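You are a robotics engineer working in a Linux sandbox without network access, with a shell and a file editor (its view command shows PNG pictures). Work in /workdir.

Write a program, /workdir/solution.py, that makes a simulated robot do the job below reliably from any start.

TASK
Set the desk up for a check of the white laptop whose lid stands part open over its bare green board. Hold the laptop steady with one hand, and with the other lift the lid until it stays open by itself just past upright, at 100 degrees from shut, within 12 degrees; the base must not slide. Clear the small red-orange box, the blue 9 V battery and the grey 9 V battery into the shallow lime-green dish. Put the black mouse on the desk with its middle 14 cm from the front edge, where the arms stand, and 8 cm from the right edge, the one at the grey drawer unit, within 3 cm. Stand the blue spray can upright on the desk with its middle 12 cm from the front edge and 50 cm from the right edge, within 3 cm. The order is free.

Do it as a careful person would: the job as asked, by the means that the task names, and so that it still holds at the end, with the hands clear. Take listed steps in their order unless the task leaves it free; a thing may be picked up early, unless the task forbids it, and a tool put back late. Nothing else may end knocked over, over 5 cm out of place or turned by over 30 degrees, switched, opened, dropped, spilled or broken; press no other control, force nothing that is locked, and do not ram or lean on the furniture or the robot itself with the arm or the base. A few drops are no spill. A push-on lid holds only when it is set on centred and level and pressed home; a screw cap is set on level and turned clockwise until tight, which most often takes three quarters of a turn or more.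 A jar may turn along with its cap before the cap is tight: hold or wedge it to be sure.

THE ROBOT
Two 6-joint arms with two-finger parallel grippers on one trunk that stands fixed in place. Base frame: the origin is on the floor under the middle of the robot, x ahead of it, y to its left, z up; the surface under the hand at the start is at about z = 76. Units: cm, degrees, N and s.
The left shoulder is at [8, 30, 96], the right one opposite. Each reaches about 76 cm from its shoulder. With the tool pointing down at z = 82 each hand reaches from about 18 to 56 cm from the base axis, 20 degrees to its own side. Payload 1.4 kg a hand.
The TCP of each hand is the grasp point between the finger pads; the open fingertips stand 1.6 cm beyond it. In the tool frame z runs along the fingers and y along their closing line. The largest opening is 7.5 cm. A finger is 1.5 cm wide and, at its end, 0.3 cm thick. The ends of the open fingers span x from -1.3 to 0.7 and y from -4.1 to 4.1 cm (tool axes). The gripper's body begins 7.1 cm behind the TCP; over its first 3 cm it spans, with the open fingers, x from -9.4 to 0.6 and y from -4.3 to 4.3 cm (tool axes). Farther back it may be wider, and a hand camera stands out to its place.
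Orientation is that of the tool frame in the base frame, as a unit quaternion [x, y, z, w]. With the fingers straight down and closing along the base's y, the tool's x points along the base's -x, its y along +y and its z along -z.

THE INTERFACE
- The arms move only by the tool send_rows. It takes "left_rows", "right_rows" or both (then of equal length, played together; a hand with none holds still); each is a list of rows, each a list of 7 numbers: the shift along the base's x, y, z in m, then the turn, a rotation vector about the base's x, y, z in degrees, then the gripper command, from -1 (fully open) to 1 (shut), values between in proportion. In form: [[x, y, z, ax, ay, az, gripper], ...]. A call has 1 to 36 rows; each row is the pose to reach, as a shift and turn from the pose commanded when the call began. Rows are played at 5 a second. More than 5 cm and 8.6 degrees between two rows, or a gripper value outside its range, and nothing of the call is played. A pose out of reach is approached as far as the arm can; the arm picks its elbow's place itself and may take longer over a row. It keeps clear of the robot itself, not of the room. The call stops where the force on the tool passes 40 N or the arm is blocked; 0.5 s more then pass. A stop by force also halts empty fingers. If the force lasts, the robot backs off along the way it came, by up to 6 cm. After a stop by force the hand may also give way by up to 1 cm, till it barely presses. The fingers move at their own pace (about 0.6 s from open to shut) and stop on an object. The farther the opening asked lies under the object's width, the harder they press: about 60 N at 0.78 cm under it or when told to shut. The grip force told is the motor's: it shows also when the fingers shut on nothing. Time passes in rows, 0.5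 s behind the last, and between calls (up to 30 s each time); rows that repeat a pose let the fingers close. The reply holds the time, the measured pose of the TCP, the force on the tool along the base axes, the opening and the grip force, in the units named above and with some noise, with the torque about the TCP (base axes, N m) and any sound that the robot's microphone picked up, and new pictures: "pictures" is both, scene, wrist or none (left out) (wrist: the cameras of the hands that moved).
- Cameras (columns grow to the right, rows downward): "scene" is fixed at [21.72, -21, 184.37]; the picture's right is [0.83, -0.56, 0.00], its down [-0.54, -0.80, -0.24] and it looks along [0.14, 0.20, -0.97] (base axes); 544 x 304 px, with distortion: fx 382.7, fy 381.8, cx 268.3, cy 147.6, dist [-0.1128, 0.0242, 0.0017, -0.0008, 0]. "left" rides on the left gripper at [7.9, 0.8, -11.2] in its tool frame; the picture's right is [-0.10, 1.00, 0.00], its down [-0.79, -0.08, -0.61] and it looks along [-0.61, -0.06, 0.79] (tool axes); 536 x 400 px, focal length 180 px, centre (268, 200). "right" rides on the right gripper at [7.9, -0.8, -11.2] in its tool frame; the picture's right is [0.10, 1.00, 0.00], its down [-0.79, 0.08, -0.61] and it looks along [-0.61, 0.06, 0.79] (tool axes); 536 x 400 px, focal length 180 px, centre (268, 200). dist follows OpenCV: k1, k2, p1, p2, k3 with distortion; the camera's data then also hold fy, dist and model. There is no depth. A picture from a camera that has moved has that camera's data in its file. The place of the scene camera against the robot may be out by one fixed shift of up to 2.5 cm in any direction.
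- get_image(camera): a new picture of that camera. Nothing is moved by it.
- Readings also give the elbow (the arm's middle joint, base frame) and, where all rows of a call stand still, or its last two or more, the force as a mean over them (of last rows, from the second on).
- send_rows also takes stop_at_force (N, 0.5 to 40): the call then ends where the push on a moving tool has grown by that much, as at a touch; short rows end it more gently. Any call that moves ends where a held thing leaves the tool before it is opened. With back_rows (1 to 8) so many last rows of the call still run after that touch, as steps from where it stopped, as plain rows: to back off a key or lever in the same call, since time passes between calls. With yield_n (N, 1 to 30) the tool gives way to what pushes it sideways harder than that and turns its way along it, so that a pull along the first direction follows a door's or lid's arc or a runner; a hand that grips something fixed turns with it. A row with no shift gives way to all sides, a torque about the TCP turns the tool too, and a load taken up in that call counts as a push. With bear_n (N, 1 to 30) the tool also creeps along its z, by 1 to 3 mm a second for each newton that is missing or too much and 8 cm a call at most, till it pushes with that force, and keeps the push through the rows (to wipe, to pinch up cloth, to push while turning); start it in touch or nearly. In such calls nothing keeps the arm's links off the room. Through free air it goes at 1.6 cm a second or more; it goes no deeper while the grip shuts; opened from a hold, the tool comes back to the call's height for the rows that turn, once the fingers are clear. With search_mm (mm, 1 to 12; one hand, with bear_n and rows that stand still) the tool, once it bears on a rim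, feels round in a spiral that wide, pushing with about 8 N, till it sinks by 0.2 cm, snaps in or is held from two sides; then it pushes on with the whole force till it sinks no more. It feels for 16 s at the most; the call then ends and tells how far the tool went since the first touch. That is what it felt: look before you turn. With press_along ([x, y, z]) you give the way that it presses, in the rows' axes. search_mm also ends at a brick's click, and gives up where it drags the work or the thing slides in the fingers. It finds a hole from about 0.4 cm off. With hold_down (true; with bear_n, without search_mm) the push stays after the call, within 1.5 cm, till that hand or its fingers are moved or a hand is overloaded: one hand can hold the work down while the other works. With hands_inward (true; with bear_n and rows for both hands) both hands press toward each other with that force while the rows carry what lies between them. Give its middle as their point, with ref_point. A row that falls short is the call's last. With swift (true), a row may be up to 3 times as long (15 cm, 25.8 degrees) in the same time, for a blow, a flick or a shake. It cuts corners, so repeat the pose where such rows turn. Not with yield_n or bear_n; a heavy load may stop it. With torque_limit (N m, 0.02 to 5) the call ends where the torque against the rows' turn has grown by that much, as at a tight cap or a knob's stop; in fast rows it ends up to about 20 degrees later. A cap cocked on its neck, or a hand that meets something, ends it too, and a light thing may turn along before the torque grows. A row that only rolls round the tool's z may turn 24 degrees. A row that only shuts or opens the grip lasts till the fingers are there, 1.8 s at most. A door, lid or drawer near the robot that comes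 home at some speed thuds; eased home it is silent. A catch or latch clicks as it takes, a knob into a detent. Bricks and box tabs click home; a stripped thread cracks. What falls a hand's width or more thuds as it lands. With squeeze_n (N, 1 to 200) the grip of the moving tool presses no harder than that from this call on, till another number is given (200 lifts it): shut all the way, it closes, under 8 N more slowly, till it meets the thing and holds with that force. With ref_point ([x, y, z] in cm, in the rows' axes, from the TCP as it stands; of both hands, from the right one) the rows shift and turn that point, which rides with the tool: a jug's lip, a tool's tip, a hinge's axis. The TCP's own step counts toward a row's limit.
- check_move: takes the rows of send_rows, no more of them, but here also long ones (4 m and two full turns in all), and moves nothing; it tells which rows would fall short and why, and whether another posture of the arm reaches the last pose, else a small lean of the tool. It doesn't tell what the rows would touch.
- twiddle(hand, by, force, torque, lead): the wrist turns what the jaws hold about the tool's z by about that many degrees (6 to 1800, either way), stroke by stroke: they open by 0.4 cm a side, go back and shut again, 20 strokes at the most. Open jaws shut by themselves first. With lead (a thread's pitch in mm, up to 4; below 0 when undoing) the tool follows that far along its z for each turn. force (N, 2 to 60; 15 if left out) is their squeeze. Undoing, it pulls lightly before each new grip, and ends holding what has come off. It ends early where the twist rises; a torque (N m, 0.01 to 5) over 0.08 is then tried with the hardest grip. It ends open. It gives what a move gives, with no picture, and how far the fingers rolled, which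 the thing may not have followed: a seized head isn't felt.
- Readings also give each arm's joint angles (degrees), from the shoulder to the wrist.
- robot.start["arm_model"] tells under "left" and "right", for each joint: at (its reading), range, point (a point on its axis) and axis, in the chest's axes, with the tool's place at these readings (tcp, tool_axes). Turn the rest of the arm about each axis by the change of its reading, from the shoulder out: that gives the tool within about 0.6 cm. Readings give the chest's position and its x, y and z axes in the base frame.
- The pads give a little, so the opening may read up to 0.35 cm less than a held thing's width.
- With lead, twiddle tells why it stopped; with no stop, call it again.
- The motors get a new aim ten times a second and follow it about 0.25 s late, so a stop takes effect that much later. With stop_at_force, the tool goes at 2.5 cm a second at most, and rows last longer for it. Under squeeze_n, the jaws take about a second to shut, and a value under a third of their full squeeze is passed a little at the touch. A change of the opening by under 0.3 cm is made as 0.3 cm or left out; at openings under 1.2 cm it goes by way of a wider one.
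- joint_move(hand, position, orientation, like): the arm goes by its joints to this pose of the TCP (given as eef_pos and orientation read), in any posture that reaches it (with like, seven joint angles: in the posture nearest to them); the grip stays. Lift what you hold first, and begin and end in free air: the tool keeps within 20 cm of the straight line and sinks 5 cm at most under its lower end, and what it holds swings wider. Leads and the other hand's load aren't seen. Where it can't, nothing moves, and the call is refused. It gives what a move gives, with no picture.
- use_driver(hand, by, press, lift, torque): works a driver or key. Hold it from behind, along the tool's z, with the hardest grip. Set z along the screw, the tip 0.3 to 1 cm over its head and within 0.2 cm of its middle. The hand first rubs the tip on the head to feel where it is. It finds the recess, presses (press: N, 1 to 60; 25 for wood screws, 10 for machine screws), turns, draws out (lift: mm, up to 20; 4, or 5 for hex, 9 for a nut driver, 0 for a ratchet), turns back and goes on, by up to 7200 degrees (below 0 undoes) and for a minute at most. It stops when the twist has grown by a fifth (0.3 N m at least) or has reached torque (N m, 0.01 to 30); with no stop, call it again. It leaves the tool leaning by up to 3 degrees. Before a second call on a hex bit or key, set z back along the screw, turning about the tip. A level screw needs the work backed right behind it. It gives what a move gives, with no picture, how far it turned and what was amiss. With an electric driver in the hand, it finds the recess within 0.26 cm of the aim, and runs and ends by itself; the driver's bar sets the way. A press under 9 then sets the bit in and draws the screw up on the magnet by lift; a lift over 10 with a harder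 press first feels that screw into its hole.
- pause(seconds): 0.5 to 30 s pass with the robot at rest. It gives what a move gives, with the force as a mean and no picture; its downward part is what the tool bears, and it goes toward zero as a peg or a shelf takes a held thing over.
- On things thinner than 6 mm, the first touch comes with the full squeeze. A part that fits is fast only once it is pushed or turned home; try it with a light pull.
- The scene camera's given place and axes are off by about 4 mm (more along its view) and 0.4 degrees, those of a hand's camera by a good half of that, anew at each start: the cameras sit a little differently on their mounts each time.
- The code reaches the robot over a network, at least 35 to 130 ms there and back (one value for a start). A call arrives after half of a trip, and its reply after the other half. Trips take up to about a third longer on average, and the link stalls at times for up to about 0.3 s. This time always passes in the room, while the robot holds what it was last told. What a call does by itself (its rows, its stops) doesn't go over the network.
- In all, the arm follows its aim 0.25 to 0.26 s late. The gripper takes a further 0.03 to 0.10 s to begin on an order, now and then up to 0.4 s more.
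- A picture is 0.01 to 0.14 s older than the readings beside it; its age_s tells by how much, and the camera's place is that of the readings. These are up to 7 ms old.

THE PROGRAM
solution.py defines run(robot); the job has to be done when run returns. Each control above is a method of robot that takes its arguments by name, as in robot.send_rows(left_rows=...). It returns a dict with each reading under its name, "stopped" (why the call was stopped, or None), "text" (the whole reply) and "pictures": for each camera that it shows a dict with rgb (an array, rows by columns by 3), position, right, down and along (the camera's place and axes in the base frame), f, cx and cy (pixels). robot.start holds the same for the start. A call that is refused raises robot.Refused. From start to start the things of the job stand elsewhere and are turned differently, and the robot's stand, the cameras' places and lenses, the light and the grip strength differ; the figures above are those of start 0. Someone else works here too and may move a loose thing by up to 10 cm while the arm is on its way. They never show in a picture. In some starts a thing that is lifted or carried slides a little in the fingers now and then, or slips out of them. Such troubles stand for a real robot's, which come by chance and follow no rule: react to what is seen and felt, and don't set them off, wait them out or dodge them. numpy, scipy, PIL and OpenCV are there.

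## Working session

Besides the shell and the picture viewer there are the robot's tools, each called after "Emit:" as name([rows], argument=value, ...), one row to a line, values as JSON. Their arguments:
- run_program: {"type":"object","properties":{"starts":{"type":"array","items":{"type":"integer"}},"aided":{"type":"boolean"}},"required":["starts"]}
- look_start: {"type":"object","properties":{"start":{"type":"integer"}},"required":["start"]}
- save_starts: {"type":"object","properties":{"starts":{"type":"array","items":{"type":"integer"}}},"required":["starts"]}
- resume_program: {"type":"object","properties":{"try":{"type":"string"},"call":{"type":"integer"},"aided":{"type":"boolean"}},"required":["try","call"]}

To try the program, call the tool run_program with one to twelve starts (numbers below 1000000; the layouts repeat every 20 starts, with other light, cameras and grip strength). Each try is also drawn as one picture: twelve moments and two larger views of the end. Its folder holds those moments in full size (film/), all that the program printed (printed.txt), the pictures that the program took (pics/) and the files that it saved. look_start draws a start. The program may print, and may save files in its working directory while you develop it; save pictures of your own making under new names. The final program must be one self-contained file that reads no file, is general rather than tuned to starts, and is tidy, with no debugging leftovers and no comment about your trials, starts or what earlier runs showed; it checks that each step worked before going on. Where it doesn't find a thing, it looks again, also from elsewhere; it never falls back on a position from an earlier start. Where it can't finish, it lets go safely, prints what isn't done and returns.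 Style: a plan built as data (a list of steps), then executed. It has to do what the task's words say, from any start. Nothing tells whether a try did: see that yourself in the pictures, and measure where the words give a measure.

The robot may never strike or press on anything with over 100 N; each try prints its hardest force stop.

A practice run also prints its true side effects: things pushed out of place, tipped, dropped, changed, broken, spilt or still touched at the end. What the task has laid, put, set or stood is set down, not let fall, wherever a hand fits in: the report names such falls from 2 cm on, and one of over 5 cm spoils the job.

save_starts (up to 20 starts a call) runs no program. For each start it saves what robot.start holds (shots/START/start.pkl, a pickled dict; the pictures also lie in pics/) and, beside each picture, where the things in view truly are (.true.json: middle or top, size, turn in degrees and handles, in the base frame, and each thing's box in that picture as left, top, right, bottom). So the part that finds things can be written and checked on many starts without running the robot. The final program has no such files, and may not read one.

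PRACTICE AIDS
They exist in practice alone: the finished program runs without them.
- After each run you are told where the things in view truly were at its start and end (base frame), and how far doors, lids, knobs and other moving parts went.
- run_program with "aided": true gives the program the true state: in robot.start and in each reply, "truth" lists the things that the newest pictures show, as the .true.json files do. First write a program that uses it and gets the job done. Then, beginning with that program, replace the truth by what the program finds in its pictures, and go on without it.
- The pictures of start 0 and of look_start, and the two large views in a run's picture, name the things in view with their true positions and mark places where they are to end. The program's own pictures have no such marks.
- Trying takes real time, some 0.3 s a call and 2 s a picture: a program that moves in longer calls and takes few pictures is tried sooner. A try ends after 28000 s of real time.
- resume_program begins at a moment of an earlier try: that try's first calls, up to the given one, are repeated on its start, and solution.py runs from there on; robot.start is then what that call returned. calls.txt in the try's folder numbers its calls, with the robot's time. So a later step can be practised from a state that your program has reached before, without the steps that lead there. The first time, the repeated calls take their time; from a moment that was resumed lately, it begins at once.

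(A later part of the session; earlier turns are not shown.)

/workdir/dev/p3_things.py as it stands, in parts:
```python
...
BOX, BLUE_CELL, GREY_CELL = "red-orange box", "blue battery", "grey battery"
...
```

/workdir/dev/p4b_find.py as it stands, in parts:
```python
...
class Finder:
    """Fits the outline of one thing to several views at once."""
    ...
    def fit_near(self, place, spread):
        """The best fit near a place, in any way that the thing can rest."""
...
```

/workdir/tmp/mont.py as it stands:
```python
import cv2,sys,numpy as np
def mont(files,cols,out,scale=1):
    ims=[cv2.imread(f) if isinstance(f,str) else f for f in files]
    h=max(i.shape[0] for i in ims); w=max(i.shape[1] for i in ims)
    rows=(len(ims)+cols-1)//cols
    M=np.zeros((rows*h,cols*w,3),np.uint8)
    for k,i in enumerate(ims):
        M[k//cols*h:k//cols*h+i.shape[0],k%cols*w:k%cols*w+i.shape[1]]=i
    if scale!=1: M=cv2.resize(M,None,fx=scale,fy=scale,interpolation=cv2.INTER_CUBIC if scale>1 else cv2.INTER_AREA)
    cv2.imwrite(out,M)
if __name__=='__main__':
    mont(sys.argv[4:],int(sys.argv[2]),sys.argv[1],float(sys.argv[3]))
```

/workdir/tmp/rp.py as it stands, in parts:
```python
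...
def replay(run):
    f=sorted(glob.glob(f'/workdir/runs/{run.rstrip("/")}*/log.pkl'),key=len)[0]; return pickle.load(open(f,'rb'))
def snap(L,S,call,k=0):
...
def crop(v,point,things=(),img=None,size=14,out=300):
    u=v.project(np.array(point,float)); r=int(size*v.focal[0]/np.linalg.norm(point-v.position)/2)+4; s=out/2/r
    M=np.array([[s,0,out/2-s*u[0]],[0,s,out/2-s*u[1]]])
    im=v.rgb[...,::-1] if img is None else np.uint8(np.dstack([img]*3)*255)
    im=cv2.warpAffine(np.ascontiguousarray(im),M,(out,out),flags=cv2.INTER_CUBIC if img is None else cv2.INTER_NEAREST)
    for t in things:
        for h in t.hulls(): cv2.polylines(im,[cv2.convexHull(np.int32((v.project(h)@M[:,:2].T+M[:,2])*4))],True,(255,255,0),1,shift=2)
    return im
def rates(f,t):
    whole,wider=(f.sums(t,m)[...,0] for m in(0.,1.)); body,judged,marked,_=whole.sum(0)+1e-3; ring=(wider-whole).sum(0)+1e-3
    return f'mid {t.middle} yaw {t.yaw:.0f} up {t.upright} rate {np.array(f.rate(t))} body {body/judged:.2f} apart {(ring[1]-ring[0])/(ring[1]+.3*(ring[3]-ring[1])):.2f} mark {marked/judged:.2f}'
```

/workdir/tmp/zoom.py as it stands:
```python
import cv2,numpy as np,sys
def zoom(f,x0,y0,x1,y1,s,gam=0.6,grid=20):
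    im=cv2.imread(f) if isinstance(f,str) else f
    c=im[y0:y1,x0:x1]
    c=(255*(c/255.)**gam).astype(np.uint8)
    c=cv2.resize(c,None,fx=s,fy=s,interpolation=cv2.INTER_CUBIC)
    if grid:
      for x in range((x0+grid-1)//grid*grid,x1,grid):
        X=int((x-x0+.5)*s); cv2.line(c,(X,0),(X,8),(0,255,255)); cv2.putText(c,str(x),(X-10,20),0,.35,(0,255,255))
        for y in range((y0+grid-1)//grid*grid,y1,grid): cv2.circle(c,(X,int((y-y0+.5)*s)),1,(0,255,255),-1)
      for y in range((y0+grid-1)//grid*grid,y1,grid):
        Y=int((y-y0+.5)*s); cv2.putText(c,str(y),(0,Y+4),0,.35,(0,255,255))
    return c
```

Emit:
run_program(starts=[1,3,4,5,7,15], aided=true)

```text
start 1: the program ran to its end; ended at 562 s after 307 calls; force stops 0; side effects: none; picture: runs/017_start1/film.png
truly, at the start (base frame, cm): opened laptop middle [61.7, -9.3, 76.9], turned -100.0 degrees; laptop lid middle [66.1, -10.1, 85.7], turned to 55.0 degrees (shut 0.0, open 130.0); wireless mouse middle [29.7, -18.9, 77.5], turned -171.0 degrees; bare desk edge top [37.5, 41.0, 76.0], turned -90.0 degrees; small orange box middle [36.6, 13.8, 77.2], turned -135.0 degrees; green parts dish middle [34.8, 0.8, 76.9], turned -104.0 degrees; 9 V battery middle [59.3, 17.0, 78.4], turned 99.0 degrees; 9 V battery middle [47.0, -4.3, 78.4], turned -114.0 degrees; contact cleaner can middle [52.8, 27.8, 81.3], turned -30.0 degrees; spray button middle [51.6, 28.0, 87.7], slid to -0.0 (shut 0.0, open 0.2); old toothbrush middle [66.0, 25.7, 77.3], turned 37.0 degrees; touchpad bracket middle [64.8, 45.2, 76.2], turned -94.0 degrees; keyboard ribbon middle [71.8, 31.5, 77.2], its own corners [[66.8, 32.8, 76.5], [66.8, 30.4, 76.9], [76.8, 30.1, 77.0], [77.0, 32.5, 77.0]],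 100% lying open; laptop fan middle [59.9, 0.2, 77.2], turned to 0.0 degrees (shut 0.0, open 360.0); woven work mat middle [77.3, 30.0, 76.1], turned -92.0 degrees; laptop top case middle [78.3, 32.9, 76.8], turned -93.0 degrees
truly, at the end (base frame, cm): opened laptop middle [61.6, -9.2, 76.9], turned -101.0 degrees; laptop lid middle [72.1, -11.2, 87.1], turned to 96.8 degrees (shut 0.0, open 130.0); wireless mouse middle [39.2, -20.8, 77.5], turned -171.0 degrees; bare desk edge top [37.5, 41.0, 76.0], turned -90.0 degrees; small orange box middle [35.6, 4.3, 77.6], turned 170.0 degrees; green parts dish middle [34.8, 0.8, 76.9], turned -104.0 degrees; 9 V battery middle [38.5, 4.7, 78.8], turned 110.0 degrees; 9 V battery middle [34.0, -2.7, 78.8], turned -100.0 degrees; contact cleaner can middle [37.2, 20.4, 81.3], turned -36.0 degrees; spray button middle [36.0, 20.8, 87.7], slid to -0.0 (shut 0.0, open 0.2); touchpad bracket middle [64.8, 45.2, 76.2], turned -94.0 degrees; old toothbrush middle [66.0, 25.7, 77.3], turned 37.0 degrees
truly, parts that move: laptop lid turns from 0 (shut) to 130 (open) degrees: 55 at the start, 54.8 to 96.8 on the way, 96.8 at the end; spray button slides from 0 (shut) to 2 (open) mm: -0 at the start, -0 to -0 on the way, -0 at the end; laptop fan turns from 0 (shut) to 360 (open) degrees: 0 at the start, 0 to 0 on the way, 0 at the end; tape roll turns from 0 (shut) to 360 (open) degrees: -0 at the start, -0 to -0 on the way, -0 at the end
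Trouble: the blue battery does not stay in sight under the hand
Trouble: the blue battery does not stay in sight under the hand
Trouble: the blue battery does not stay in sight under the hand
Trouble: the blue battery does not stay in sight under the hand
Trouble: the blue battery does not stay in sight under the hand
END [307 t=561.2] real 623s

start 3: the program ran to its end; ended at 339 s after 212 calls; force stops 0; side effects: none; picture: runs/017_start3/film.png
truly, at the start (base frame, cm): opened laptop middle [51.7, -14.3, 76.9], turned -100.0 degrees; laptop lid middle [56.1, -15.1, 85.7], turned to 55.0 degrees (shut 0.0, open 130.0); wireless mouse middle [19.0, -11.7, 77.5], turned -73.0 degrees; bare desk edge top [27.5, 36.0, 76.0], turned -90.0 degrees; small orange box middle [35.2, 14.2, 77.2], turned -50.0 degrees; green parts dish middle [22.5, 3.3, 76.9], turned -168.0 degrees; 9 V battery middle [33.8, 4.5, 78.4], turned 165.0 degrees; 9 V battery middle [29.6, -6.6, 78.4], turned 13.0 degrees; contact cleaner can middle [41.9, 22.0, 81.3], turned 122.0 degrees; spray button middle [42.9, 21.2, 87.7], slid to -0.0 (shut 0.0, open 0.2); old toothbrush middle [56.0, 20.7, 77.3], turned 37.0 degrees; touchpad bracket middle [54.8, 40.2, 76.2], turned -94.0 degrees; keyboard ribbon middle [61.8, 26.5, 77.2], its own corners [[56.8, 27.8, 76.5], [56.8, 25.4, 76.9], [66.8, 25.1, 77.0], [67.0, 27.5, 77.0]], 100% lying open; woven work mat middle [67.3, 25.0, 76.1], turned -92.0 degrees; laptop top case middle [68.3, 27.9, 76.8], turned -93.0 degrees; laptop fan middle [49.9, -4.8, 77.2], turned to 0.0 degrees (shut 0.0, open 360.0)
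truly, at the end (base frame, cm): opened laptop middle [52.0, -14.5, 76.9], turned -99.0 degrees; laptop lid middle [62.6, -16.2, 87.1], turned to 97.1 degrees (shut 0.0, open 130.0); wireless mouse middle [29.7, -26.0, 77.5], turned -73.0 degrees; bare desk edge top [27.5, 36.0, 76.0], turned -90.0 degrees; small orange box middle [26.8, 4.3, 77.6], turned 14.0 degrees; green parts dish middle [22.5, 3.3, 76.9], turned -168.0 degrees; 9 V battery middle [23.0, 6.1, 78.8], turned -164.0 degrees; 9 V battery middle [20.4, 2.6, 78.8], turned 13.0 degrees; contact cleaner can middle [27.6, 15.8, 81.3], turned 104.0 degrees; spray button middle [28.3, 14.8, 87.7], slid to -0.0 (shut 0.0, open 0.2); touchpad bracket middle [54.8, 40.2, 76.2], turned -94.0 degrees; old toothbrush middle [56.0, 20.7, 77.3], turned 37.0 degrees; keyboard ribbon middle [61.8, 26.5, 77.2], its own corners [[56.8, 27.8, 76.5], [56.8, 25.4, 76.9], [66.8, 25.1, 77.0], [67.0, 27.5, 77.0]], 100% lying open; laptop fan middle [49.9, -5.1, 77.2], turned to -0.1 degrees (shut 0.0, open 360.0); laptop top case middle [68.3, 27.9, 76.8], turned -93.0 degrees; woven work mat middle [67.3, 25.0, 76.1], turned -92.0 degrees
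truly, parts that move: laptop lid turns from 0 (shut) to 130 (open) degrees: 55 at the start, 55 to 97.1 on the way, 97.1 at the end; spray button slides from 0 (shut) to 2 (open) mm: -0 at the start, -0 to -0 on the way, -0 at the end; laptop fan turns from 0 (shut) to 360 (open) degrees: 0 at the start, -0.1 to 0.1 on the way, -0.1 at the end; tape roll turns from 0 (shut) to 360 (open) degrees: -0 at the start, -0 to -0 on the way, -0 at the end
END [212 t=338.5] real 415s

start 4: the program ran to its end; ended at 358 s after 217 calls; force stops 0; side effects: none; picture: runs/017_start4/film.png
truly, at the start (base frame, cm): opened laptop middle [56.7, -14.3, 76.9], turned -100.0 degrees; laptop lid middle [61.1, -15.1, 85.7], turned to 55.0 degrees (shut 0.0, open 130.0); wireless mouse middle [23.3, -20.9, 77.5], turned -127.0 degrees; bare desk edge top [32.5, 36.0, 76.0], turned -90.0 degrees; small orange box middle [30.3, 8.9, 77.2], turned -32.0 degrees; green parts dish middle [33.7, -5.7, 76.9], turned 8.0 degrees; 9 V battery middle [47.1, 9.4, 78.4], turned 44.0 degrees; 9 V battery middle [39.6, -19.1, 78.4], turned 97.0 degrees; contact cleaner can middle [47.8, 21.9, 81.3], turned -8.0 degrees; spray button middle [46.6, 21.7, 87.7], slid to -0.0 (shut 0.0, open 0.2); touchpad bracket middle [59.8, 40.2, 76.2], turned -94.0 degrees; old toothbrush middle [61.0, 20.7, 77.3], turned 37.0 degrees; keyboard ribbon middle [66.8, 26.5, 77.2], its own corners [[61.8, 27.8, 76.5], [61.8, 25.4, 76.9], [71.8, 25.1, 77.0], [72.0, 27.5, 77.0]], 100% lying open; laptop fan middle [54.9, -4.8, 77.2], turned to 0.0 degrees (shut 0.0, open 360.0); woven work mat middle [72.3, 25.0, 76.1], turned -92.0 degrees; laptop top case middle [73.3, 27.9, 76.8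], turned -93.0 degrees
truly, at the end (base frame, cm): opened laptop middle [56.7, -14.3, 76.9], turned -100.0 degrees; laptop lid middle [67.2, -16.2, 87.1], turned to 96.8 degrees (shut 0.0, open 130.0); wireless mouse middle [34.0, -26.2, 77.5], turned -125.0 degrees; bare desk edge top [32.5, 36.0, 76.0], turned -90.0 degrees; small orange box middle [29.8, -6.4, 77.6], turned -77.0 degrees; green parts dish middle [33.7, -5.7, 76.9], turned 8.0 degrees; 9 V battery middle [37.9, -5.3, 78.8], turned 7.0 degrees; 9 V battery middle [36.8, -2.6, 78.8], turned 94.0 degrees; contact cleaner can middle [32.8, 15.4, 81.3], turned -5.0 degrees; spray button middle [31.6, 15.1, 87.7], slid to -0.0 (shut 0.0, open 0.2); touchpad bracket middle [59.8, 40.2, 76.2], turned -94.0 degrees; old toothbrush middle [61.0, 20.7, 77.3], turned 37.0 degrees; keyboard ribbon middle [66.8, 26.5, 77.2], its own corners [[61.8, 27.8, 76.5], [61.8, 25.4, 76.9], [71.8, 25.1, 77.0], [72.0, 27.5, 77.0]], 100% lying open
truly, parts that move: laptop lid turns from 0 (shut) to 130 (open) degrees: 55 at the start, 54.8 to 96.8 on the way, 96.8 at the end; spray button slides from 0 (shut) to 2 (open) mm: -0 at the start, -0 to -0 on the way, -0 at the end; laptop fan turns from 0 (shut) to 360 (open) degrees: 0 at the start, 0 to 0 on the way, 0 at the end; tape roll turns from 0 (shut) to 360 (open) degrees: -0 at the start, -0 to -0 on the way, -0 at the end
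NOT done: put the blue battery into the dish
END [217 t=357.9] real 424s

start 5: the program ran to its end; ended at 335 s after 206 calls; force stops 0; side effects: none; picture: runs/017_start5/film.png
truly, at the start (base frame, cm): opened laptop middle [51.7, -14.3, 76.9], turned -100.0 degrees; laptop lid middle [56.1, -15.1, 85.7], turned to 55.0 degrees (shut 0.0, open 130.0); wireless mouse middle [25.4, -18.5, 77.5], turned 167.0 degrees; bare desk edge top [27.5, 36.0, 76.0], turned -90.0 degrees; small orange box middle [33.4, -0.3, 77.2], turned 42.0 degrees; green parts dish middle [21.4, -4.1, 76.9], turned -68.0 degrees; 9 V battery middle [35.3, 20.7, 78.4], turned -161.0 degrees; 9 V battery middle [32.9, -17.5, 78.4], turned 149.0 degrees; contact cleaner can middle [43.0, 16.9, 81.3], turned -104.0 degrees; spray button middle [42.9, 18.1, 87.7], slid to -0.0 (shut 0.0, open 0.2); old toothbrush middle [56.0, 20.7, 77.3], turned 37.0 degrees; touchpad bracket middle [54.8, 40.2, 76.2], turned -94.0 degrees; keyboard ribbon middle [61.8, 26.5, 77.2], its own corners [[56.8, 27.8, 76.5], [56.8, 25.4, 76.9], [66.8, 25.1, 77.0], [67.0, 27.5, 77.0]], 100% lying open; woven work mat middle [67.3, 25.0, 76.1], turned -92.0 degrees; laptop top case middle [68.3, 27.9, 76.8], turned -93.0 degrees; laptop fan middle [49.9, -4.8, 77.2], turned to 0.0 degrees (shut 0.0, open 360.0)
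truly, at the end (base frame, cm): opened laptop middle [51.6, -14.2, 76.9], turned -101.0 degrees; laptop lid middle [62.4, -16.2, 87.0], turned to 98.6 degrees (shut 0.0, open 130.0); wireless mouse middle [29.8, -26.3, 77.5], turned 168.0 degrees; bare desk edge top [27.5, 36.0, 76.0], turned -90.0 degrees; small orange box middle [22.7, -7.8, 77.6], turned 14.0 degrees; green parts dish middle [21.4, -4.1, 76.9], turned -68.0 degrees; 9 V battery middle [21.6, 1.1, 78.8], turned 39.0 degrees; 9 V battery middle [20.7, -2.8, 78.8], turned 132.0 degrees; contact cleaner can middle [27.4, 15.9, 81.3], turned -95.0 degrees; spray button middle [27.1, 17.1, 87.7], slid to -0.0 (shut 0.0, open 0.2); touchpad bracket middle [54.8, 40.2, 76.2], turned -94.0 degrees; old toothbrush middle [56.0, 20.7, 77.3], turned 37.0 degrees; keyboard ribbon middle [61.8, 26.5, 77.2], its own corners [[56.8, 27.8, 76.5], [56.8, 25.4, 76.9], [66.8, 25.1, 77.0], [67.0, 27.5, 77.0]], 100% lying open; laptop fan middle [49.9, -4.7, 77.2], turned to 0.0 degrees (shut 0.0, open 360.0); woven work mat middle [67.3, 25.0, 76.1], turned -92.0 degrees; laptop top case middle [68.3, 27.9, 76.8], turned -93.0 degrees
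truly, parts that move: laptop lid turns from 0 (shut) to 130 (open) degrees: 55 at the start, 54.8 to 98.6 on the way, 98.6 at the end; spray button slides from 0 (shut) to 2 (open) mm: -0 at the start, -0 to -0 on the way, -0 at the end; laptop fan turns from 0 (shut) to 360 (open) degrees: 0 at the start, 0 to 0 on the way, 0 at the end; tape roll turns from 0 (shut) to 360 (open) degrees: -0 at the start, -0 to -0 on the way, -0 at the end
Trouble: the spray can is no longer where it was
END [206 t=334.4] real 415s

start 7: the program ran to its end; ended at 351 s after 203 calls; force stops 0; side effects: none; picture: runs/017_start7/film.png
truly, at the start (base frame, cm): opened laptop middle [51.7, -14.3, 76.9], turned -100.0 degrees; laptop lid middle [56.1, -15.1, 85.7], turned to 55.0 degrees (shut 0.0, open 130.0); wireless mouse middle [22.9, -20.9, 77.5], turned -169.0 degrees; bare desk edge top [27.5, 36.0, 76.0], turned -90.0 degrees; small orange box middle [35.1, 18.8, 77.2], turned -12.0 degrees; green parts dish middle [27.6, -5.5, 76.9], turned -164.0 degrees; 9 V battery middle [34.5, 5.8, 78.4], turned 111.0 degrees; 9 V battery middle [36.4, -22.3, 78.4], turned -5.0 degrees; contact cleaner can middle [44.6, 16.5, 81.3], turned -155.0 degrees; spray button middle [45.5, 17.4, 87.7], slid to -0.0 (shut 0.0, open 0.2); old toothbrush middle [56.0, 20.7, 77.3], turned 37.0 degrees; touchpad bracket middle [54.8, 40.2, 76.2], turned -94.0 degrees; keyboard ribbon middle [61.8, 26.5, 77.2], its own corners [[56.8, 27.8, 76.5], [56.8, 25.4, 76.9], [66.8, 25.1, 77.0], [67.0, 27.5, 77.0]], 100% lying open; woven work mat middle [67.3, 25.0, 76.1], turned -92.0 degrees; laptop top case middle [68.3, 27.9, 76.8], turned -93.0 degrees; laptop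 fan middle [49.9, -4.8, 77.2], turned to 0.0 degrees (shut 0.0, open 360.0)
truly, at the end (base frame, cm): opened laptop middle [51.6, -14.2, 76.9], turned -100.0 degrees; laptop lid middle [62.3, -16.2, 87.1], turned to 97.4 degrees (shut 0.0, open 130.0); wireless mouse middle [29.3, -25.8, 77.5], turned -170.0 degrees; bare desk edge top [27.5, 36.0, 76.0], turned -90.0 degrees; small orange box middle [30.9, -4.8, 77.6], turned 107.0 degrees; green parts dish middle [27.6, -5.5, 76.9], turned -164.0 degrees; 9 V battery middle [24.9, -6.4, 78.8], turned 23.0 degrees; 9 V battery middle [22.6, -4.2, 78.8], turned -28.0 degrees; contact cleaner can middle [27.6, 15.6, 81.3], turned -154.0 degrees; spray button middle [28.4, 16.5, 87.7], slid to -0.0 (shut 0.0, open 0.2); touchpad bracket middle [54.8, 40.2, 76.2], turned -94.0 degrees; old toothbrush middle [56.0, 20.7, 77.3], turned 37.0 degrees; keyboard ribbon middle [61.8, 26.5, 77.2], its own corners [[56.8, 27.8, 76.5], [56.8, 25.4, 76.9], [66.8, 25.1, 77.0], [67.0, 27.5, 77.0]], 100% lying open; laptop fan middle [49.9, -4.7, 77.2], turned to 0.0 degrees (shut 0.0, open 360.0); laptop top case middle [68.3, 27.9, 76.8], turned -93.0 degrees; woven work mat middle [67.3, 25.0, 76.1], turned -92.0 degrees
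truly, parts that move: laptop lid turns from 0 (shut) to 130 (open) degrees: 55 at the start, 54.8 to 97.4 on the way, 97.4 at the end; spray button slides from 0 (shut) to 2 (open) mm: -0 at the start, -0 to -0 on the way, -0 at the end; laptop fan turns from 0 (shut) to 360 (open) degrees: 0 at the start, 0 to 0 on the way, 0 at the end; tape roll turns from 0 (shut) to 360 (open) degrees: -0 at the start, -0 to -0 on the way, -0 at the end
Trouble: the spray can is no longer where it was
END [203 t=350.4] real 415s

start 15: the program ran to its end; ended at 621 s after 320 calls; force stops 0; side effects: none; picture: runs/017_start15/film.png
truly, at the start (base frame, cm): opened laptop middle [56.7, -14.3, 76.9], turned -100.0 degrees; laptop lid middle [61.1, -15.1, 85.7], turned to 55.0 degrees (shut 0.0, open 130.0); wireless mouse middle [23.6, -10.1, 77.5], turned 9.0 degrees; bare desk edge top [32.5, 36.0, 76.0], turned -90.0 degrees; small orange box middle [42.4, 12.3, 77.2], turned 53.0 degrees; green parts dish middle [31.4, 0.7, 76.9], turned 178.0 degrees; 9 V battery middle [50.1, 4.6, 78.4], turned 39.0 degrees; 9 V battery middle [41.5, -16.2, 78.4], turned -32.0 degrees; contact cleaner can middle [49.1, 17.7, 81.3], turned 63.0 degrees; spray button middle [48.9, 16.5, 87.7], slid to -0.0 (shut 0.0, open 0.2); touchpad bracket middle [59.8, 40.2, 76.2], turned -94.0 degrees; old toothbrush middle [61.0, 20.7, 77.3], turned 37.0 degrees; keyboard ribbon middle [66.8, 26.5, 77.2], its own corners [[61.8, 27.8, 76.5], [61.8, 25.4, 76.9], [71.8, 25.1, 77.0], [72.0, 27.5, 77.0]], 100% lying open; laptop fan middle [54.9, -4.8, 77.2], turned to 0.0 degrees (shut 0.0, open 360.0); woven work mat middle [72.3, 25.0, 76.1], turned -92.0 degrees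; laptop top case middle [73.3, 27.9, 76.8], turned -93.0 degrees
truly, at the end (base frame, cm): opened laptop middle [56.7, -14.3, 76.9], turned -100.0 degrees; laptop lid middle [67.1, -16.2, 87.1], turned to 96.3 degrees (shut 0.0, open 130.0); wireless mouse middle [34.0, -26.0, 77.5], turned 10.0 degrees; bare desk edge top [32.5, 36.0, 76.0], turned -90.0 degrees; small orange box middle [27.3, 0.6, 77.6], turned 175.0 degrees; green parts dish middle [31.4, 0.7, 76.9], turned 178.0 degrees; 9 V battery middle [33.7, -1.5, 78.8], turned 80.0 degrees; 9 V battery middle [36.2, 0.8, 78.8], turned -5.0 degrees; contact cleaner can middle [32.7, 14.8, 81.3], turned 65.0 degrees; spray button middle [32.5, 13.6, 87.7], slid to -0.0 (shut 0.0, open 0.2); touchpad bracket middle [59.8, 40.2, 76.2], turned -94.0 degrees; old toothbrush middle [61.0, 20.7, 77.3], turned 37.0 degrees; keyboard ribbon middle [66.8, 26.5, 77.2], its own corners [[61.8, 27.8, 76.5], [61.8, 25.4, 76.9], [71.8, 25.1, 77.0], [72.0, 27.5, 77.0]], 100% lying open
truly, parts that move: laptop lid turns from 0 (shut) to 130 (open) degrees: 55 at the start, 54.8 to 96.3 on the way, 96.3 at the end; spray button slides from 0 (shut) to 2 (open) mm: -0 at the start, -0 to -0 on the way, -0 at the end; laptop fan turns from 0 (shut) to 360 (open) degrees: 0 at the start, 0 to 0 on the way, -0 at the end; tape roll turns from 0 (shut) to 360 (open) degrees: -0 at the start, -0 to -0 on the way, -0 at the end
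Trouble: the mouse has slipped out of the fingers
Trouble: the blue battery does not stay in sight under the hand
Trouble: the blue battery does not stay in sight under the hand
Trouble: the blue battery does not stay in sight under the hand
Trouble: the blue battery does not stay in sight under the hand
Trouble: the blue battery does not stay in sight under the hand
END [320 t=620.1] real 719s
```

```bash
cd /workdir; for s in 1 15; do echo == $s; grep -n -m1 -B42 "does not stay" runs/017_start$s/debug.txt | cut -c1-190; done; echo == 4; grep -n "MISSING\|Step\|Trouble\|MOVED" runs/017_start4/debug.txt | cut -c1-520
```

```text
== 1
74-[ 89 t=141.4]   grip left [58.6 16.  79.9  6.2 30.   0. ] open 6.0 merit 1.7 0.9s
75-[ 89 t=141.4]   grip left [ 52.1  27.2  83.7 315.   20.    0. ] open 7.5 merit 4.0 1.0s
76-Step: stand the spray can 12 cm from the front and 50 cm from the right
77-[ 89 t=141.4]   grip left [ 52.1  27.2  83.7 315.   20.    0. ] open 7.5 merit 4.0 1.1s
78-[ 91 t=148.5] look 1  | spra 52.6,27.0 171 (e -0.2,-0.8 21)  0.1s
79-[ 91 t=148.5]   grip left [ 52.3  27.3  83.7 315.   20.    0. ] open 7.5 merit 4.7 0.6s
80-[ 93 t=153.6]   lower left [ 52.3  27.3  83.7 315.   20.    0. ] from [ 0.11 -0.24] miss [ 0.22  0.05 -0.02 -0.3   0.26  0.37] calls 1 F [-0.4 -0.5  1.7]
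81-[ 94 t=156.5]   jaws left 0 -> 4.51
82-[ 95 t=156.5]   load spra shift [-0.28  0.28 -0.  ] model-true [ 0.2 -0.6 -0. ] bottom -0.0 w 4.51
83-[ 98 t=159.2]   load spra shift [-0.  -0.  -0.3] model-true [-0.2 -0.4  0. ] bottom 1.7 w 4.51
84-[100 t=161.5]   load spra shift [-0.  -0.  -0.1] model-true [-0.2 -0.3 -0. ] bottom 2.1 w 4.51
85-[102 t=163.6]   load spra shift [-0.  -0.  -0.2] model-true [-0.1 -0.4 -0.1] bottom 2.1 w 4.51
86-[104 t=165.6]   load spra shift [-0.  -0.  -0.1] model-true [-0.1 -0.5 -0.1] bottom 2.2 w 4.51
87-[106 t=167.4]   load spra shift [-0.  -0.  -0.1] model-true [-0.1 -0.5 -0.1] bottom 2.2 w 4.51
88-[108 t=169.3]   load spra shift [-0.  -0.  -0.2] model-true [-0.2 -0.5 -0.1] bottom 2.3 w 4.51
89-[111 t=173.4]   lower left [ 37.3  19.9  83.3 -51.3  20.3   0.5] from [-0.22  0.03] miss [-0.17  0.04  0.16  0.21 -0.33 -0.15] calls 1 F [-0.3 -0.8  1.4]
90-[112 t=175.3]   jaws left 6.7 -> 6.71
91-[117 t=180.4]   align [-0.76  0.87 -0.16 -0.03 -0.29 -0.07]
92-[117 t=180.4] look 3  | lapt 61.7,-10.0 -10 lid 54 (e -0.0,-0.7 0) | dish 35.0,-0.4 76 (e 0.2,-1.2 0) | blue 59.1,16.2 -81 (e -0.2,-0.8 -0) | red- 35.7,3.4 -18 (e 0.1,-0.9 -8) | grey 34.0
93-[117 t=180.4]   grip left [58.6 16.1 79.9  8.8 30.   0. ] open 6.0 merit 1.7 1.1s
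94-Step: put the blue battery into the dish
95-[117 t=180.4]   grip left [58.6 16.1 79.9  8.8 30.   0. ] open 6.0 merit 1.7 1.4s
96-[119 t=187.6]   align [ 0.29 -1.58  1.14 -0.09 -0.97 -0.07]
97-[119 t=187.6] look 1  | blue 59.2,16.1 84 (e -0.1,-0.9 -15)  0.1s
98-[119 t=187.6]   grip left [58.7 16.2 78.7 -6.2 30.   0. ] open 3.9 merit 1.3 0.8s
99-[121 t=190.4]   align [-0.65  0.15 -0.89  0.53  1.59 -0.12]
100-[121 t=190.4] look 1  | blue 59.1,16.1 -70 (e -0.2,-0.9 11)  0.1s
101-[121 t=190.4]   grip left [ 58.9  16.6  79.9 -70.   40.    0. ] open 5.2 merit 3.7 0.8s
102-[123 t=195.2] look 1  | blue 59.1,16.2 76 (e -0.2,-0.8 -23)  0.1s
103-[123 t=195.2]   grip left [ 58.6  16.3  79.9 -13.8  40.    0. ] open 3.9 merit 0.2 0.7s
104-[123 t=195.2]   route left [ 59.  17.  83. -70.  39.   0.] [ 59.  17.  84. -70.  39.   0.] [ 59.  16.  83. -14.  40.   0.] 0.1s
105-[125 t=199.6] look 1  | blue 59.2,16.2 -75 (e -0.1,-0.8 6)  0.1s
106-[125 t=199.6]   grip left [ 59.1  16.7  79.9 -75.   40.    0. ] open 5.2 merit 3.2 0.7s
107-[125 t=199.6]   route left [ 58.  16.  83. -14.  40.   0.] [ 58.  16.  84. -14.  40.   0.] [ 59.  17.  83. -75.  40.   0.] 0.1s
108-[127 t=204.2] look 1  | blue 59.2,16.2 78 (e -0.1,-0.8 -22)  0.1s
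109-[127 t=204.2]   grip left [ 58.7  16.3  79.9 -12.5  40.    0. ] open 3.9 merit 0.2 1.1s
110-[130 t=209.8] look 1  | blue 59.2,16.1 -74 (e -0.1,-0.9 6)  0.1s
111-[130 t=209.8]   grip left [ 59.1  16.6  79.9 -73.8  40.    0. ] open 5.2 merit 3.4 1.0s
112-[132 t=214.3] look 1  | blue 59.2,16.3 80 (e -0.1,-0.7 -20)  0.1s
113-[132 t=214.3]   grip left [ 58.7  16.4  79.9 -10.   40.    0. ] open 3.9 merit -0.1 0.5s
114-[134 t=218.3] look 1  | blue 59.0,16.2 46 (e -0.3,-0.8 -54)  0.1s
115-[134 t=218.3]   grip left [58.7 15.8 79.9 46.2 40.   0. ] open 5.2 merit 3.5 1.5s
116:Trouble: the blue battery does not stay in sight under the hand
== 15
96-Trouble: the mouse has slipped out of the fingers
97-[110 t=190.8]   jaws right 6.9 -> 6.9
98-[117 t=203.3] look 3  | lapt 57.2,-14.3 -9 lid 55 (e 0.5,-0.0 1) | dish 31.8,0.5 -1 (e 0.4,-0.2 1) | blue 50.4,4.5 26 (e 0.3,-0.1 -13) | grey 36.7,0.8 -20 (e 0.5,0.0 -15) | red- 27.5,0.3 
99-[117 t=203.3]   grip right [50.   4.2 79.9 26.2 30.   0. ] open 5.2 merit 3.6 3.0s
100-[117 t=203.3]   grip right [ 28.5 -14.2  78.  101.2  10.    0. ] open 7.5 merit 5.3 1.2s
101-Step: stand the mouse 14 cm from the front and 8 cm from the right
102-[117 t=203.3]   grip right [ 28.5 -14.2  78.  101.2  10.    0. ] open 7.5 merit 5.3 1.1s
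103-[119 t=213.1]   align [ 0.24 -1.75  0.18 -0.26 -0.45 -0.21]
104-[119 t=213.1] look 1  | mous 28.2,-13.9 9 (e 0.4,-0.4 -2)  0.1s
105-[119 t=213.1]   grip right [ 28.3 -14.2  78.   98.8  10.    0. ] open 7.5 merit 5.5 0.7s
106-[121 t=216.2] look 1  | mous 28.2,-13.9 10 (e 0.4,-0.4 -1)  0.1s
107-[121 t=216.2]   grip right [ 28.3 -14.3  78.  100.   10.    0. ] open 7.5 merit 6.4 0.6s
108-[123 t=220.2]   lower right [ 28.3 -14.3  78.  100.   10.    0. ] from [-0.15 -0.18] miss [ 0.09 -0.01 -0.04 -0.1  -0.05 -0.05] calls 1 F [ 0.3 -0.3  1.6]
109-[124 t=223.2]   jaws right 0 -> 4.46
110-[125 t=223.2]   load mous shift [ 0.02 -0.1  -0.  ] model-true [ 0.5 -0.4 -0.1] bottom -0.1 w 4.46
111-[127 t=224.8]   load mous shift [0. 0. 0.] model-true [ 0.5 -0.5 -0.1] bottom 1.6 w 4.46
112-[129 t=227.1]   load mous shift [0. 0. 0.] model-true [ 0.6 -0.4 -0. ] bottom 1.7 w 4.46
113-[131 t=229.0]   load mous shift [0. 0. 0.] model-true [ 0.6 -0.4 -0. ] bottom 1.9 w 4.46
114-[133 t=231.0]   load mous shift [0. 0. 0.] model-true [ 0.7 -0.4 -0. ] bottom 1.6 w 4.46
115-[135 t=232.8]   load mous shift [-0.  -0.  -0.1] model-true [ 0.7 -0.4  0. ] bottom 1.7 w 4.46
116-[137 t=235.9]   lower right [ 34.8 -26.7  77.7 100.3  10.1  -0.1] from [ 0.06 -0.01] miss [-0.03 -0.03  0.18 -0.2   0.44 -0.29] calls 1 F [-0.7  1.   3.9]
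117-[138 t=237.9]   jaws right 7.5 -> 7.49
118-[144 t=245.4] look 3  | lapt 57.2,-14.3 -9 lid 55 (e 0.5,-0.0 1) | dish 31.8,0.4 -1 (e 0.4,-0.3 1) | blue 50.5,4.5 29 (e 0.4,-0.1 -10) | grey 36.8,0.7 -94 (e 0.6,-0.1 -89) | red- 27.5,0.
119-[144 t=245.4]   grip left [ 50.3   4.9  78.7 -61.2  30.    0. ] open 6.0 merit 4.9 2.9s
120-Step: put the blue battery into the dish
121-[144 t=245.4]   grip left [ 50.3   4.9  78.7 -61.2  30.    0. ] open 6.0 merit 4.9 2.8s
122-[146 t=256.1] look 1  | blue 50.5,5.0 -9 (e 0.4,0.4 -48)  0.1s
123-[146 t=256.1]   grip left [ 50.6   5.3  78.7 -98.8  10.    0. ] open 6.0 merit 4.9 1.0s
124-[148 t=260.5] look 1  | blue 50.7,4.9 35 (e 0.6,0.3 -4)  0.1s
125-[148 t=260.5]   grip left [ 50.5   5.2  78.7 -55.   20.    0. ] open 6.0 merit 5.0 1.3s
126-[150 t=264.7] look 1  | blue 50.5,4.9 53 (e 0.4,0.3 14)  0.1s
127-[150 t=264.7]   grip left [ 50.7   5.1  78.7 232.5   0.    0. ] open 5.2 merit 5.1 0.7s
128-[152 t=270.1] look 1  | blue 50.8,4.7 30 (e 0.6,0.1 -9)  0.1s
129-[152 t=270.1]   grip left [ 50.5   5.1  78.7 -60.   20.    0. ] open 6.0 merit 4.9 1.1s
130-[154 t=275.7] look 1  | blue 50.5,4.9 55 (e 0.4,0.3 16)  0.3s
131-[154 t=275.7]   grip left [ 50.7   5.1  78.7 235.    0.    0. ] open 5.2 merit 5.0 1.0s
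132-[156 t=281.1] look 1  | blue 50.8,4.7 32 (e 0.6,0.1 -6)  0.1s
133-[156 t=281.1]   grip left [ 50.5   5.1  78.7 -57.5  20.    0. ] open 6.0 merit 4.9 0.9s
134-[158 t=286.4] look 1  | blue 50.5,4.9 55 (e 0.4,0.3 16)  0.1s
135-[158 t=286.4]   grip left [ 50.7   5.1  78.7 235.    0.    0. ] open 5.2 merit 5.0 1.1s
136-[160 t=291.9] look 1  | blue 50.8,4.7 32 (e 0.6,0.1 -6)  0.1s
137-[160 t=291.9]   grip left [ 50.5   5.1  78.7 -57.5  20.    0. ] open 6.0 merit 4.9 1.3s
138:Trouble: the blue battery does not stay in sight under the hand
== 4
6:Step: put the red-orange box into the dish
30:Step: put the blue battery into the dish
55:Step: put the grey battery into the dish
82:[ 97 t=152.9] look 3  | lapt 56.7,-14.2 -10 lid 54 (e 0.0,0.1 0) | dish 33.9,-5.6 7 (e 0.2,0.1 -0) | spra 48.1,21.8 -171 (e 0.3,-0.1 17) | mous 23.2,-20.8 61 (e -0.1,0.1 8) | red- 29.9,-6.2 -75 (e 0.1,0.2 2) | grey 37.3,-2.5 -84 (e 0.5,0.1 2) MISSING {'blue battery'} 1.6s
85:Step: stand the mouse 14 cm from the front and 8 cm from the right
101:[129 t=205.9] look 3  | lapt 56.7,-14.2 -10 lid 54 (e -0.0,0.1 0) | dish 33.8,-5.5 7 (e 0.1,0.2 -0) | spra 48.0,21.8 -168 (e 0.2,-0.1 20) | red- 29.9,-6.2 -79 (e 0.1,0.2 -2) | grey 37.2,-2.7 -80 (e 0.4,-0.1 6) | mous 34.3,-26.2 63 (e 0.3,0.0 8) MISSING {'blue battery'} 1.0s
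104:Step: stand the spray can 12 cm from the front and 50 cm from the right
121:[164 t=255.5] look 3  | lapt 56.7,-14.1 -10 lid 55 (e -0.0,0.2 0) | dish 33.9,-5.5 9 (e 0.2,0.2 1) | red- 30.0,-6.2 -74 (e 0.2,0.2 3) | grey 37.2,-2.6 -85 (e 0.4,-0.0 1) | mous 34.3,-26.2 60 (e 0.3,0.0 5) | spra 33.0,15.4 -168 (e 0.2,0.0 17) MISSING {'blue battery'} 1.3s
124:Step: hold the laptop and lift its lid to 100 degrees
127:[175 t=286.1] look 1  MISSING {'blue battery'} 0.1s
137:[205 t=335.9] look 3  | lapt 56.7,-14.1 -10 lid 97 (e 0.0,0.2 0) | dish 33.9,-5.6 9 (e 0.2,0.1 1) | red- 29.9,-6.1 -76 (e 0.1,0.3 1) | grey 37.9,-3.5 18 LY (e 1.1,-0.9 -76) | mous 34.3,-26.2 60 (e 0.3,0.0 5) | spra 32.9,15.4 -168 (e 0.1,-0.0 17) MISSING {'blue battery'} 1.1s
138:[210 t=342.9] look 3  MISSING {'blue battery'} 0.8s
139:[215 t=351.2] look 3  MISSING {'blue battery'} 0.7s
```

```bash
cd /workdir/tmp; cat > m10.py <<'E'
from rp import *
ims=[]
for run,calls in (('017_start1',(119,121,123,125)),('017_start15',(146,148,150,152)),('017_start4',(97,))):
    L,S=replay(run)
    for c in calls:
        V,desk,T,w=snap(L,S,c); k=T[BLUE_CELL]
        f=Finder(BLUE_CELL,V,desk,[t for t in T.values() if t.name!=BLUE_CELL]); t=f.fit_near(k.middle,1.2); print(run,c,rates(f,t),'| known',rates(f,k))
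        for v in V:
            ims.append(crop(v,k.middle,[t],size=9,out=200)); ims.append(crop(v,k.middle,[t],img=np.maximum(v.colours['cool'],0.4*v.hidden),size=9,out=200))
mont(ims,8,'a.png')
E
rm a.png; python3 m10.py
```

```text
017_start1 119 mid [59.15 16.1  78.4 ] yaw 84 up True rate [0.85 1.  ] body 0.95 apart 0.72 mark 0.91 | known mid [59.05 16.2  78.4 ] yaw -81 up True rate [0.87 1.  ] body 0.93 apart 0.71 mark 0.88
017_start1 121 mid [59.1  16.15 78.4 ] yaw -70 up True rate [0.83 1.  ] body 0.97 apart 0.68 mark 0.92 | known mid [59.15 16.1  78.4 ] yaw 84 up True rate [0.85 1.  ] body 0.97 apart 0.65 mark 0.94
017_start1 123 mid [59.05 16.2  78.4 ] yaw 76 up True rate [0.63 0.54] body 0.99 apart 0.33 mark 0.99 | known mid [59.1  16.15 78.4 ] yaw -70 up True rate [0.67 0.55] body 1.00 apart 0.33 mark 1.00
017_start1 125 mid [59.2 16.2 78.4] yaw -75 up True rate [0.86 1.  ] body 0.98 apart 0.68 mark 0.94 | known mid [59.05 16.2  78.4 ] yaw 76 up True rate [0.9 1. ] body 0.96 apart 0.67 mark 0.92
017_start15 146 mid [50.5   4.95 78.4 ] yaw -9 up True rate [0.99 1.  ] body 0.92 apart 0.88 mark 0.69 | known mid [50.5   4.45 78.4 ] yaw 29 up True rate [0.91 1.  ] body 0.98 apart 0.75 mark 0.79
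017_start15 148 mid [50.7   4.85 78.4 ] yaw 35 up True rate [0.99 1.  ] body 0.97 apart 0.91 mark 0.72 | known mid [50.5   4.95 78.4 ] yaw -9 up True rate [0.97 0.92] body 0.87 apart 0.84 mark 0.68
017_start15 150 mid [50.55  4.85 78.4 ] yaw 53 up True rate [0.77 1.  ] body 0.96 apart 0.74 mark 0.85 | known mid [50.7   4.85 78.4 ] yaw 35 up True rate [0.76 1.  ] body 0.97 apart 0.72 mark 0.88
017_start15 152 mid [50.75  4.7  78.4 ] yaw 30 up True rate [0.99 1.  ] body 0.95 apart 0.94 mark 0.62 | known mid [50.55  4.85 78.4 ] yaw 53 up True rate [0.99 0.88] body 0.85 apart 0.90 mark 0.54
017_start4 97 mid [38.22 -5.14 78.8 ] yaw 31 up True rate [0.8  0.24] body 0.82 apart 0.69 mark 0.09 | known mid [38.02 -5.29 78.8 ] yaw 29 up True rate [0.83 0.25] body 0.81 apart 0.69 mark 0.10
```

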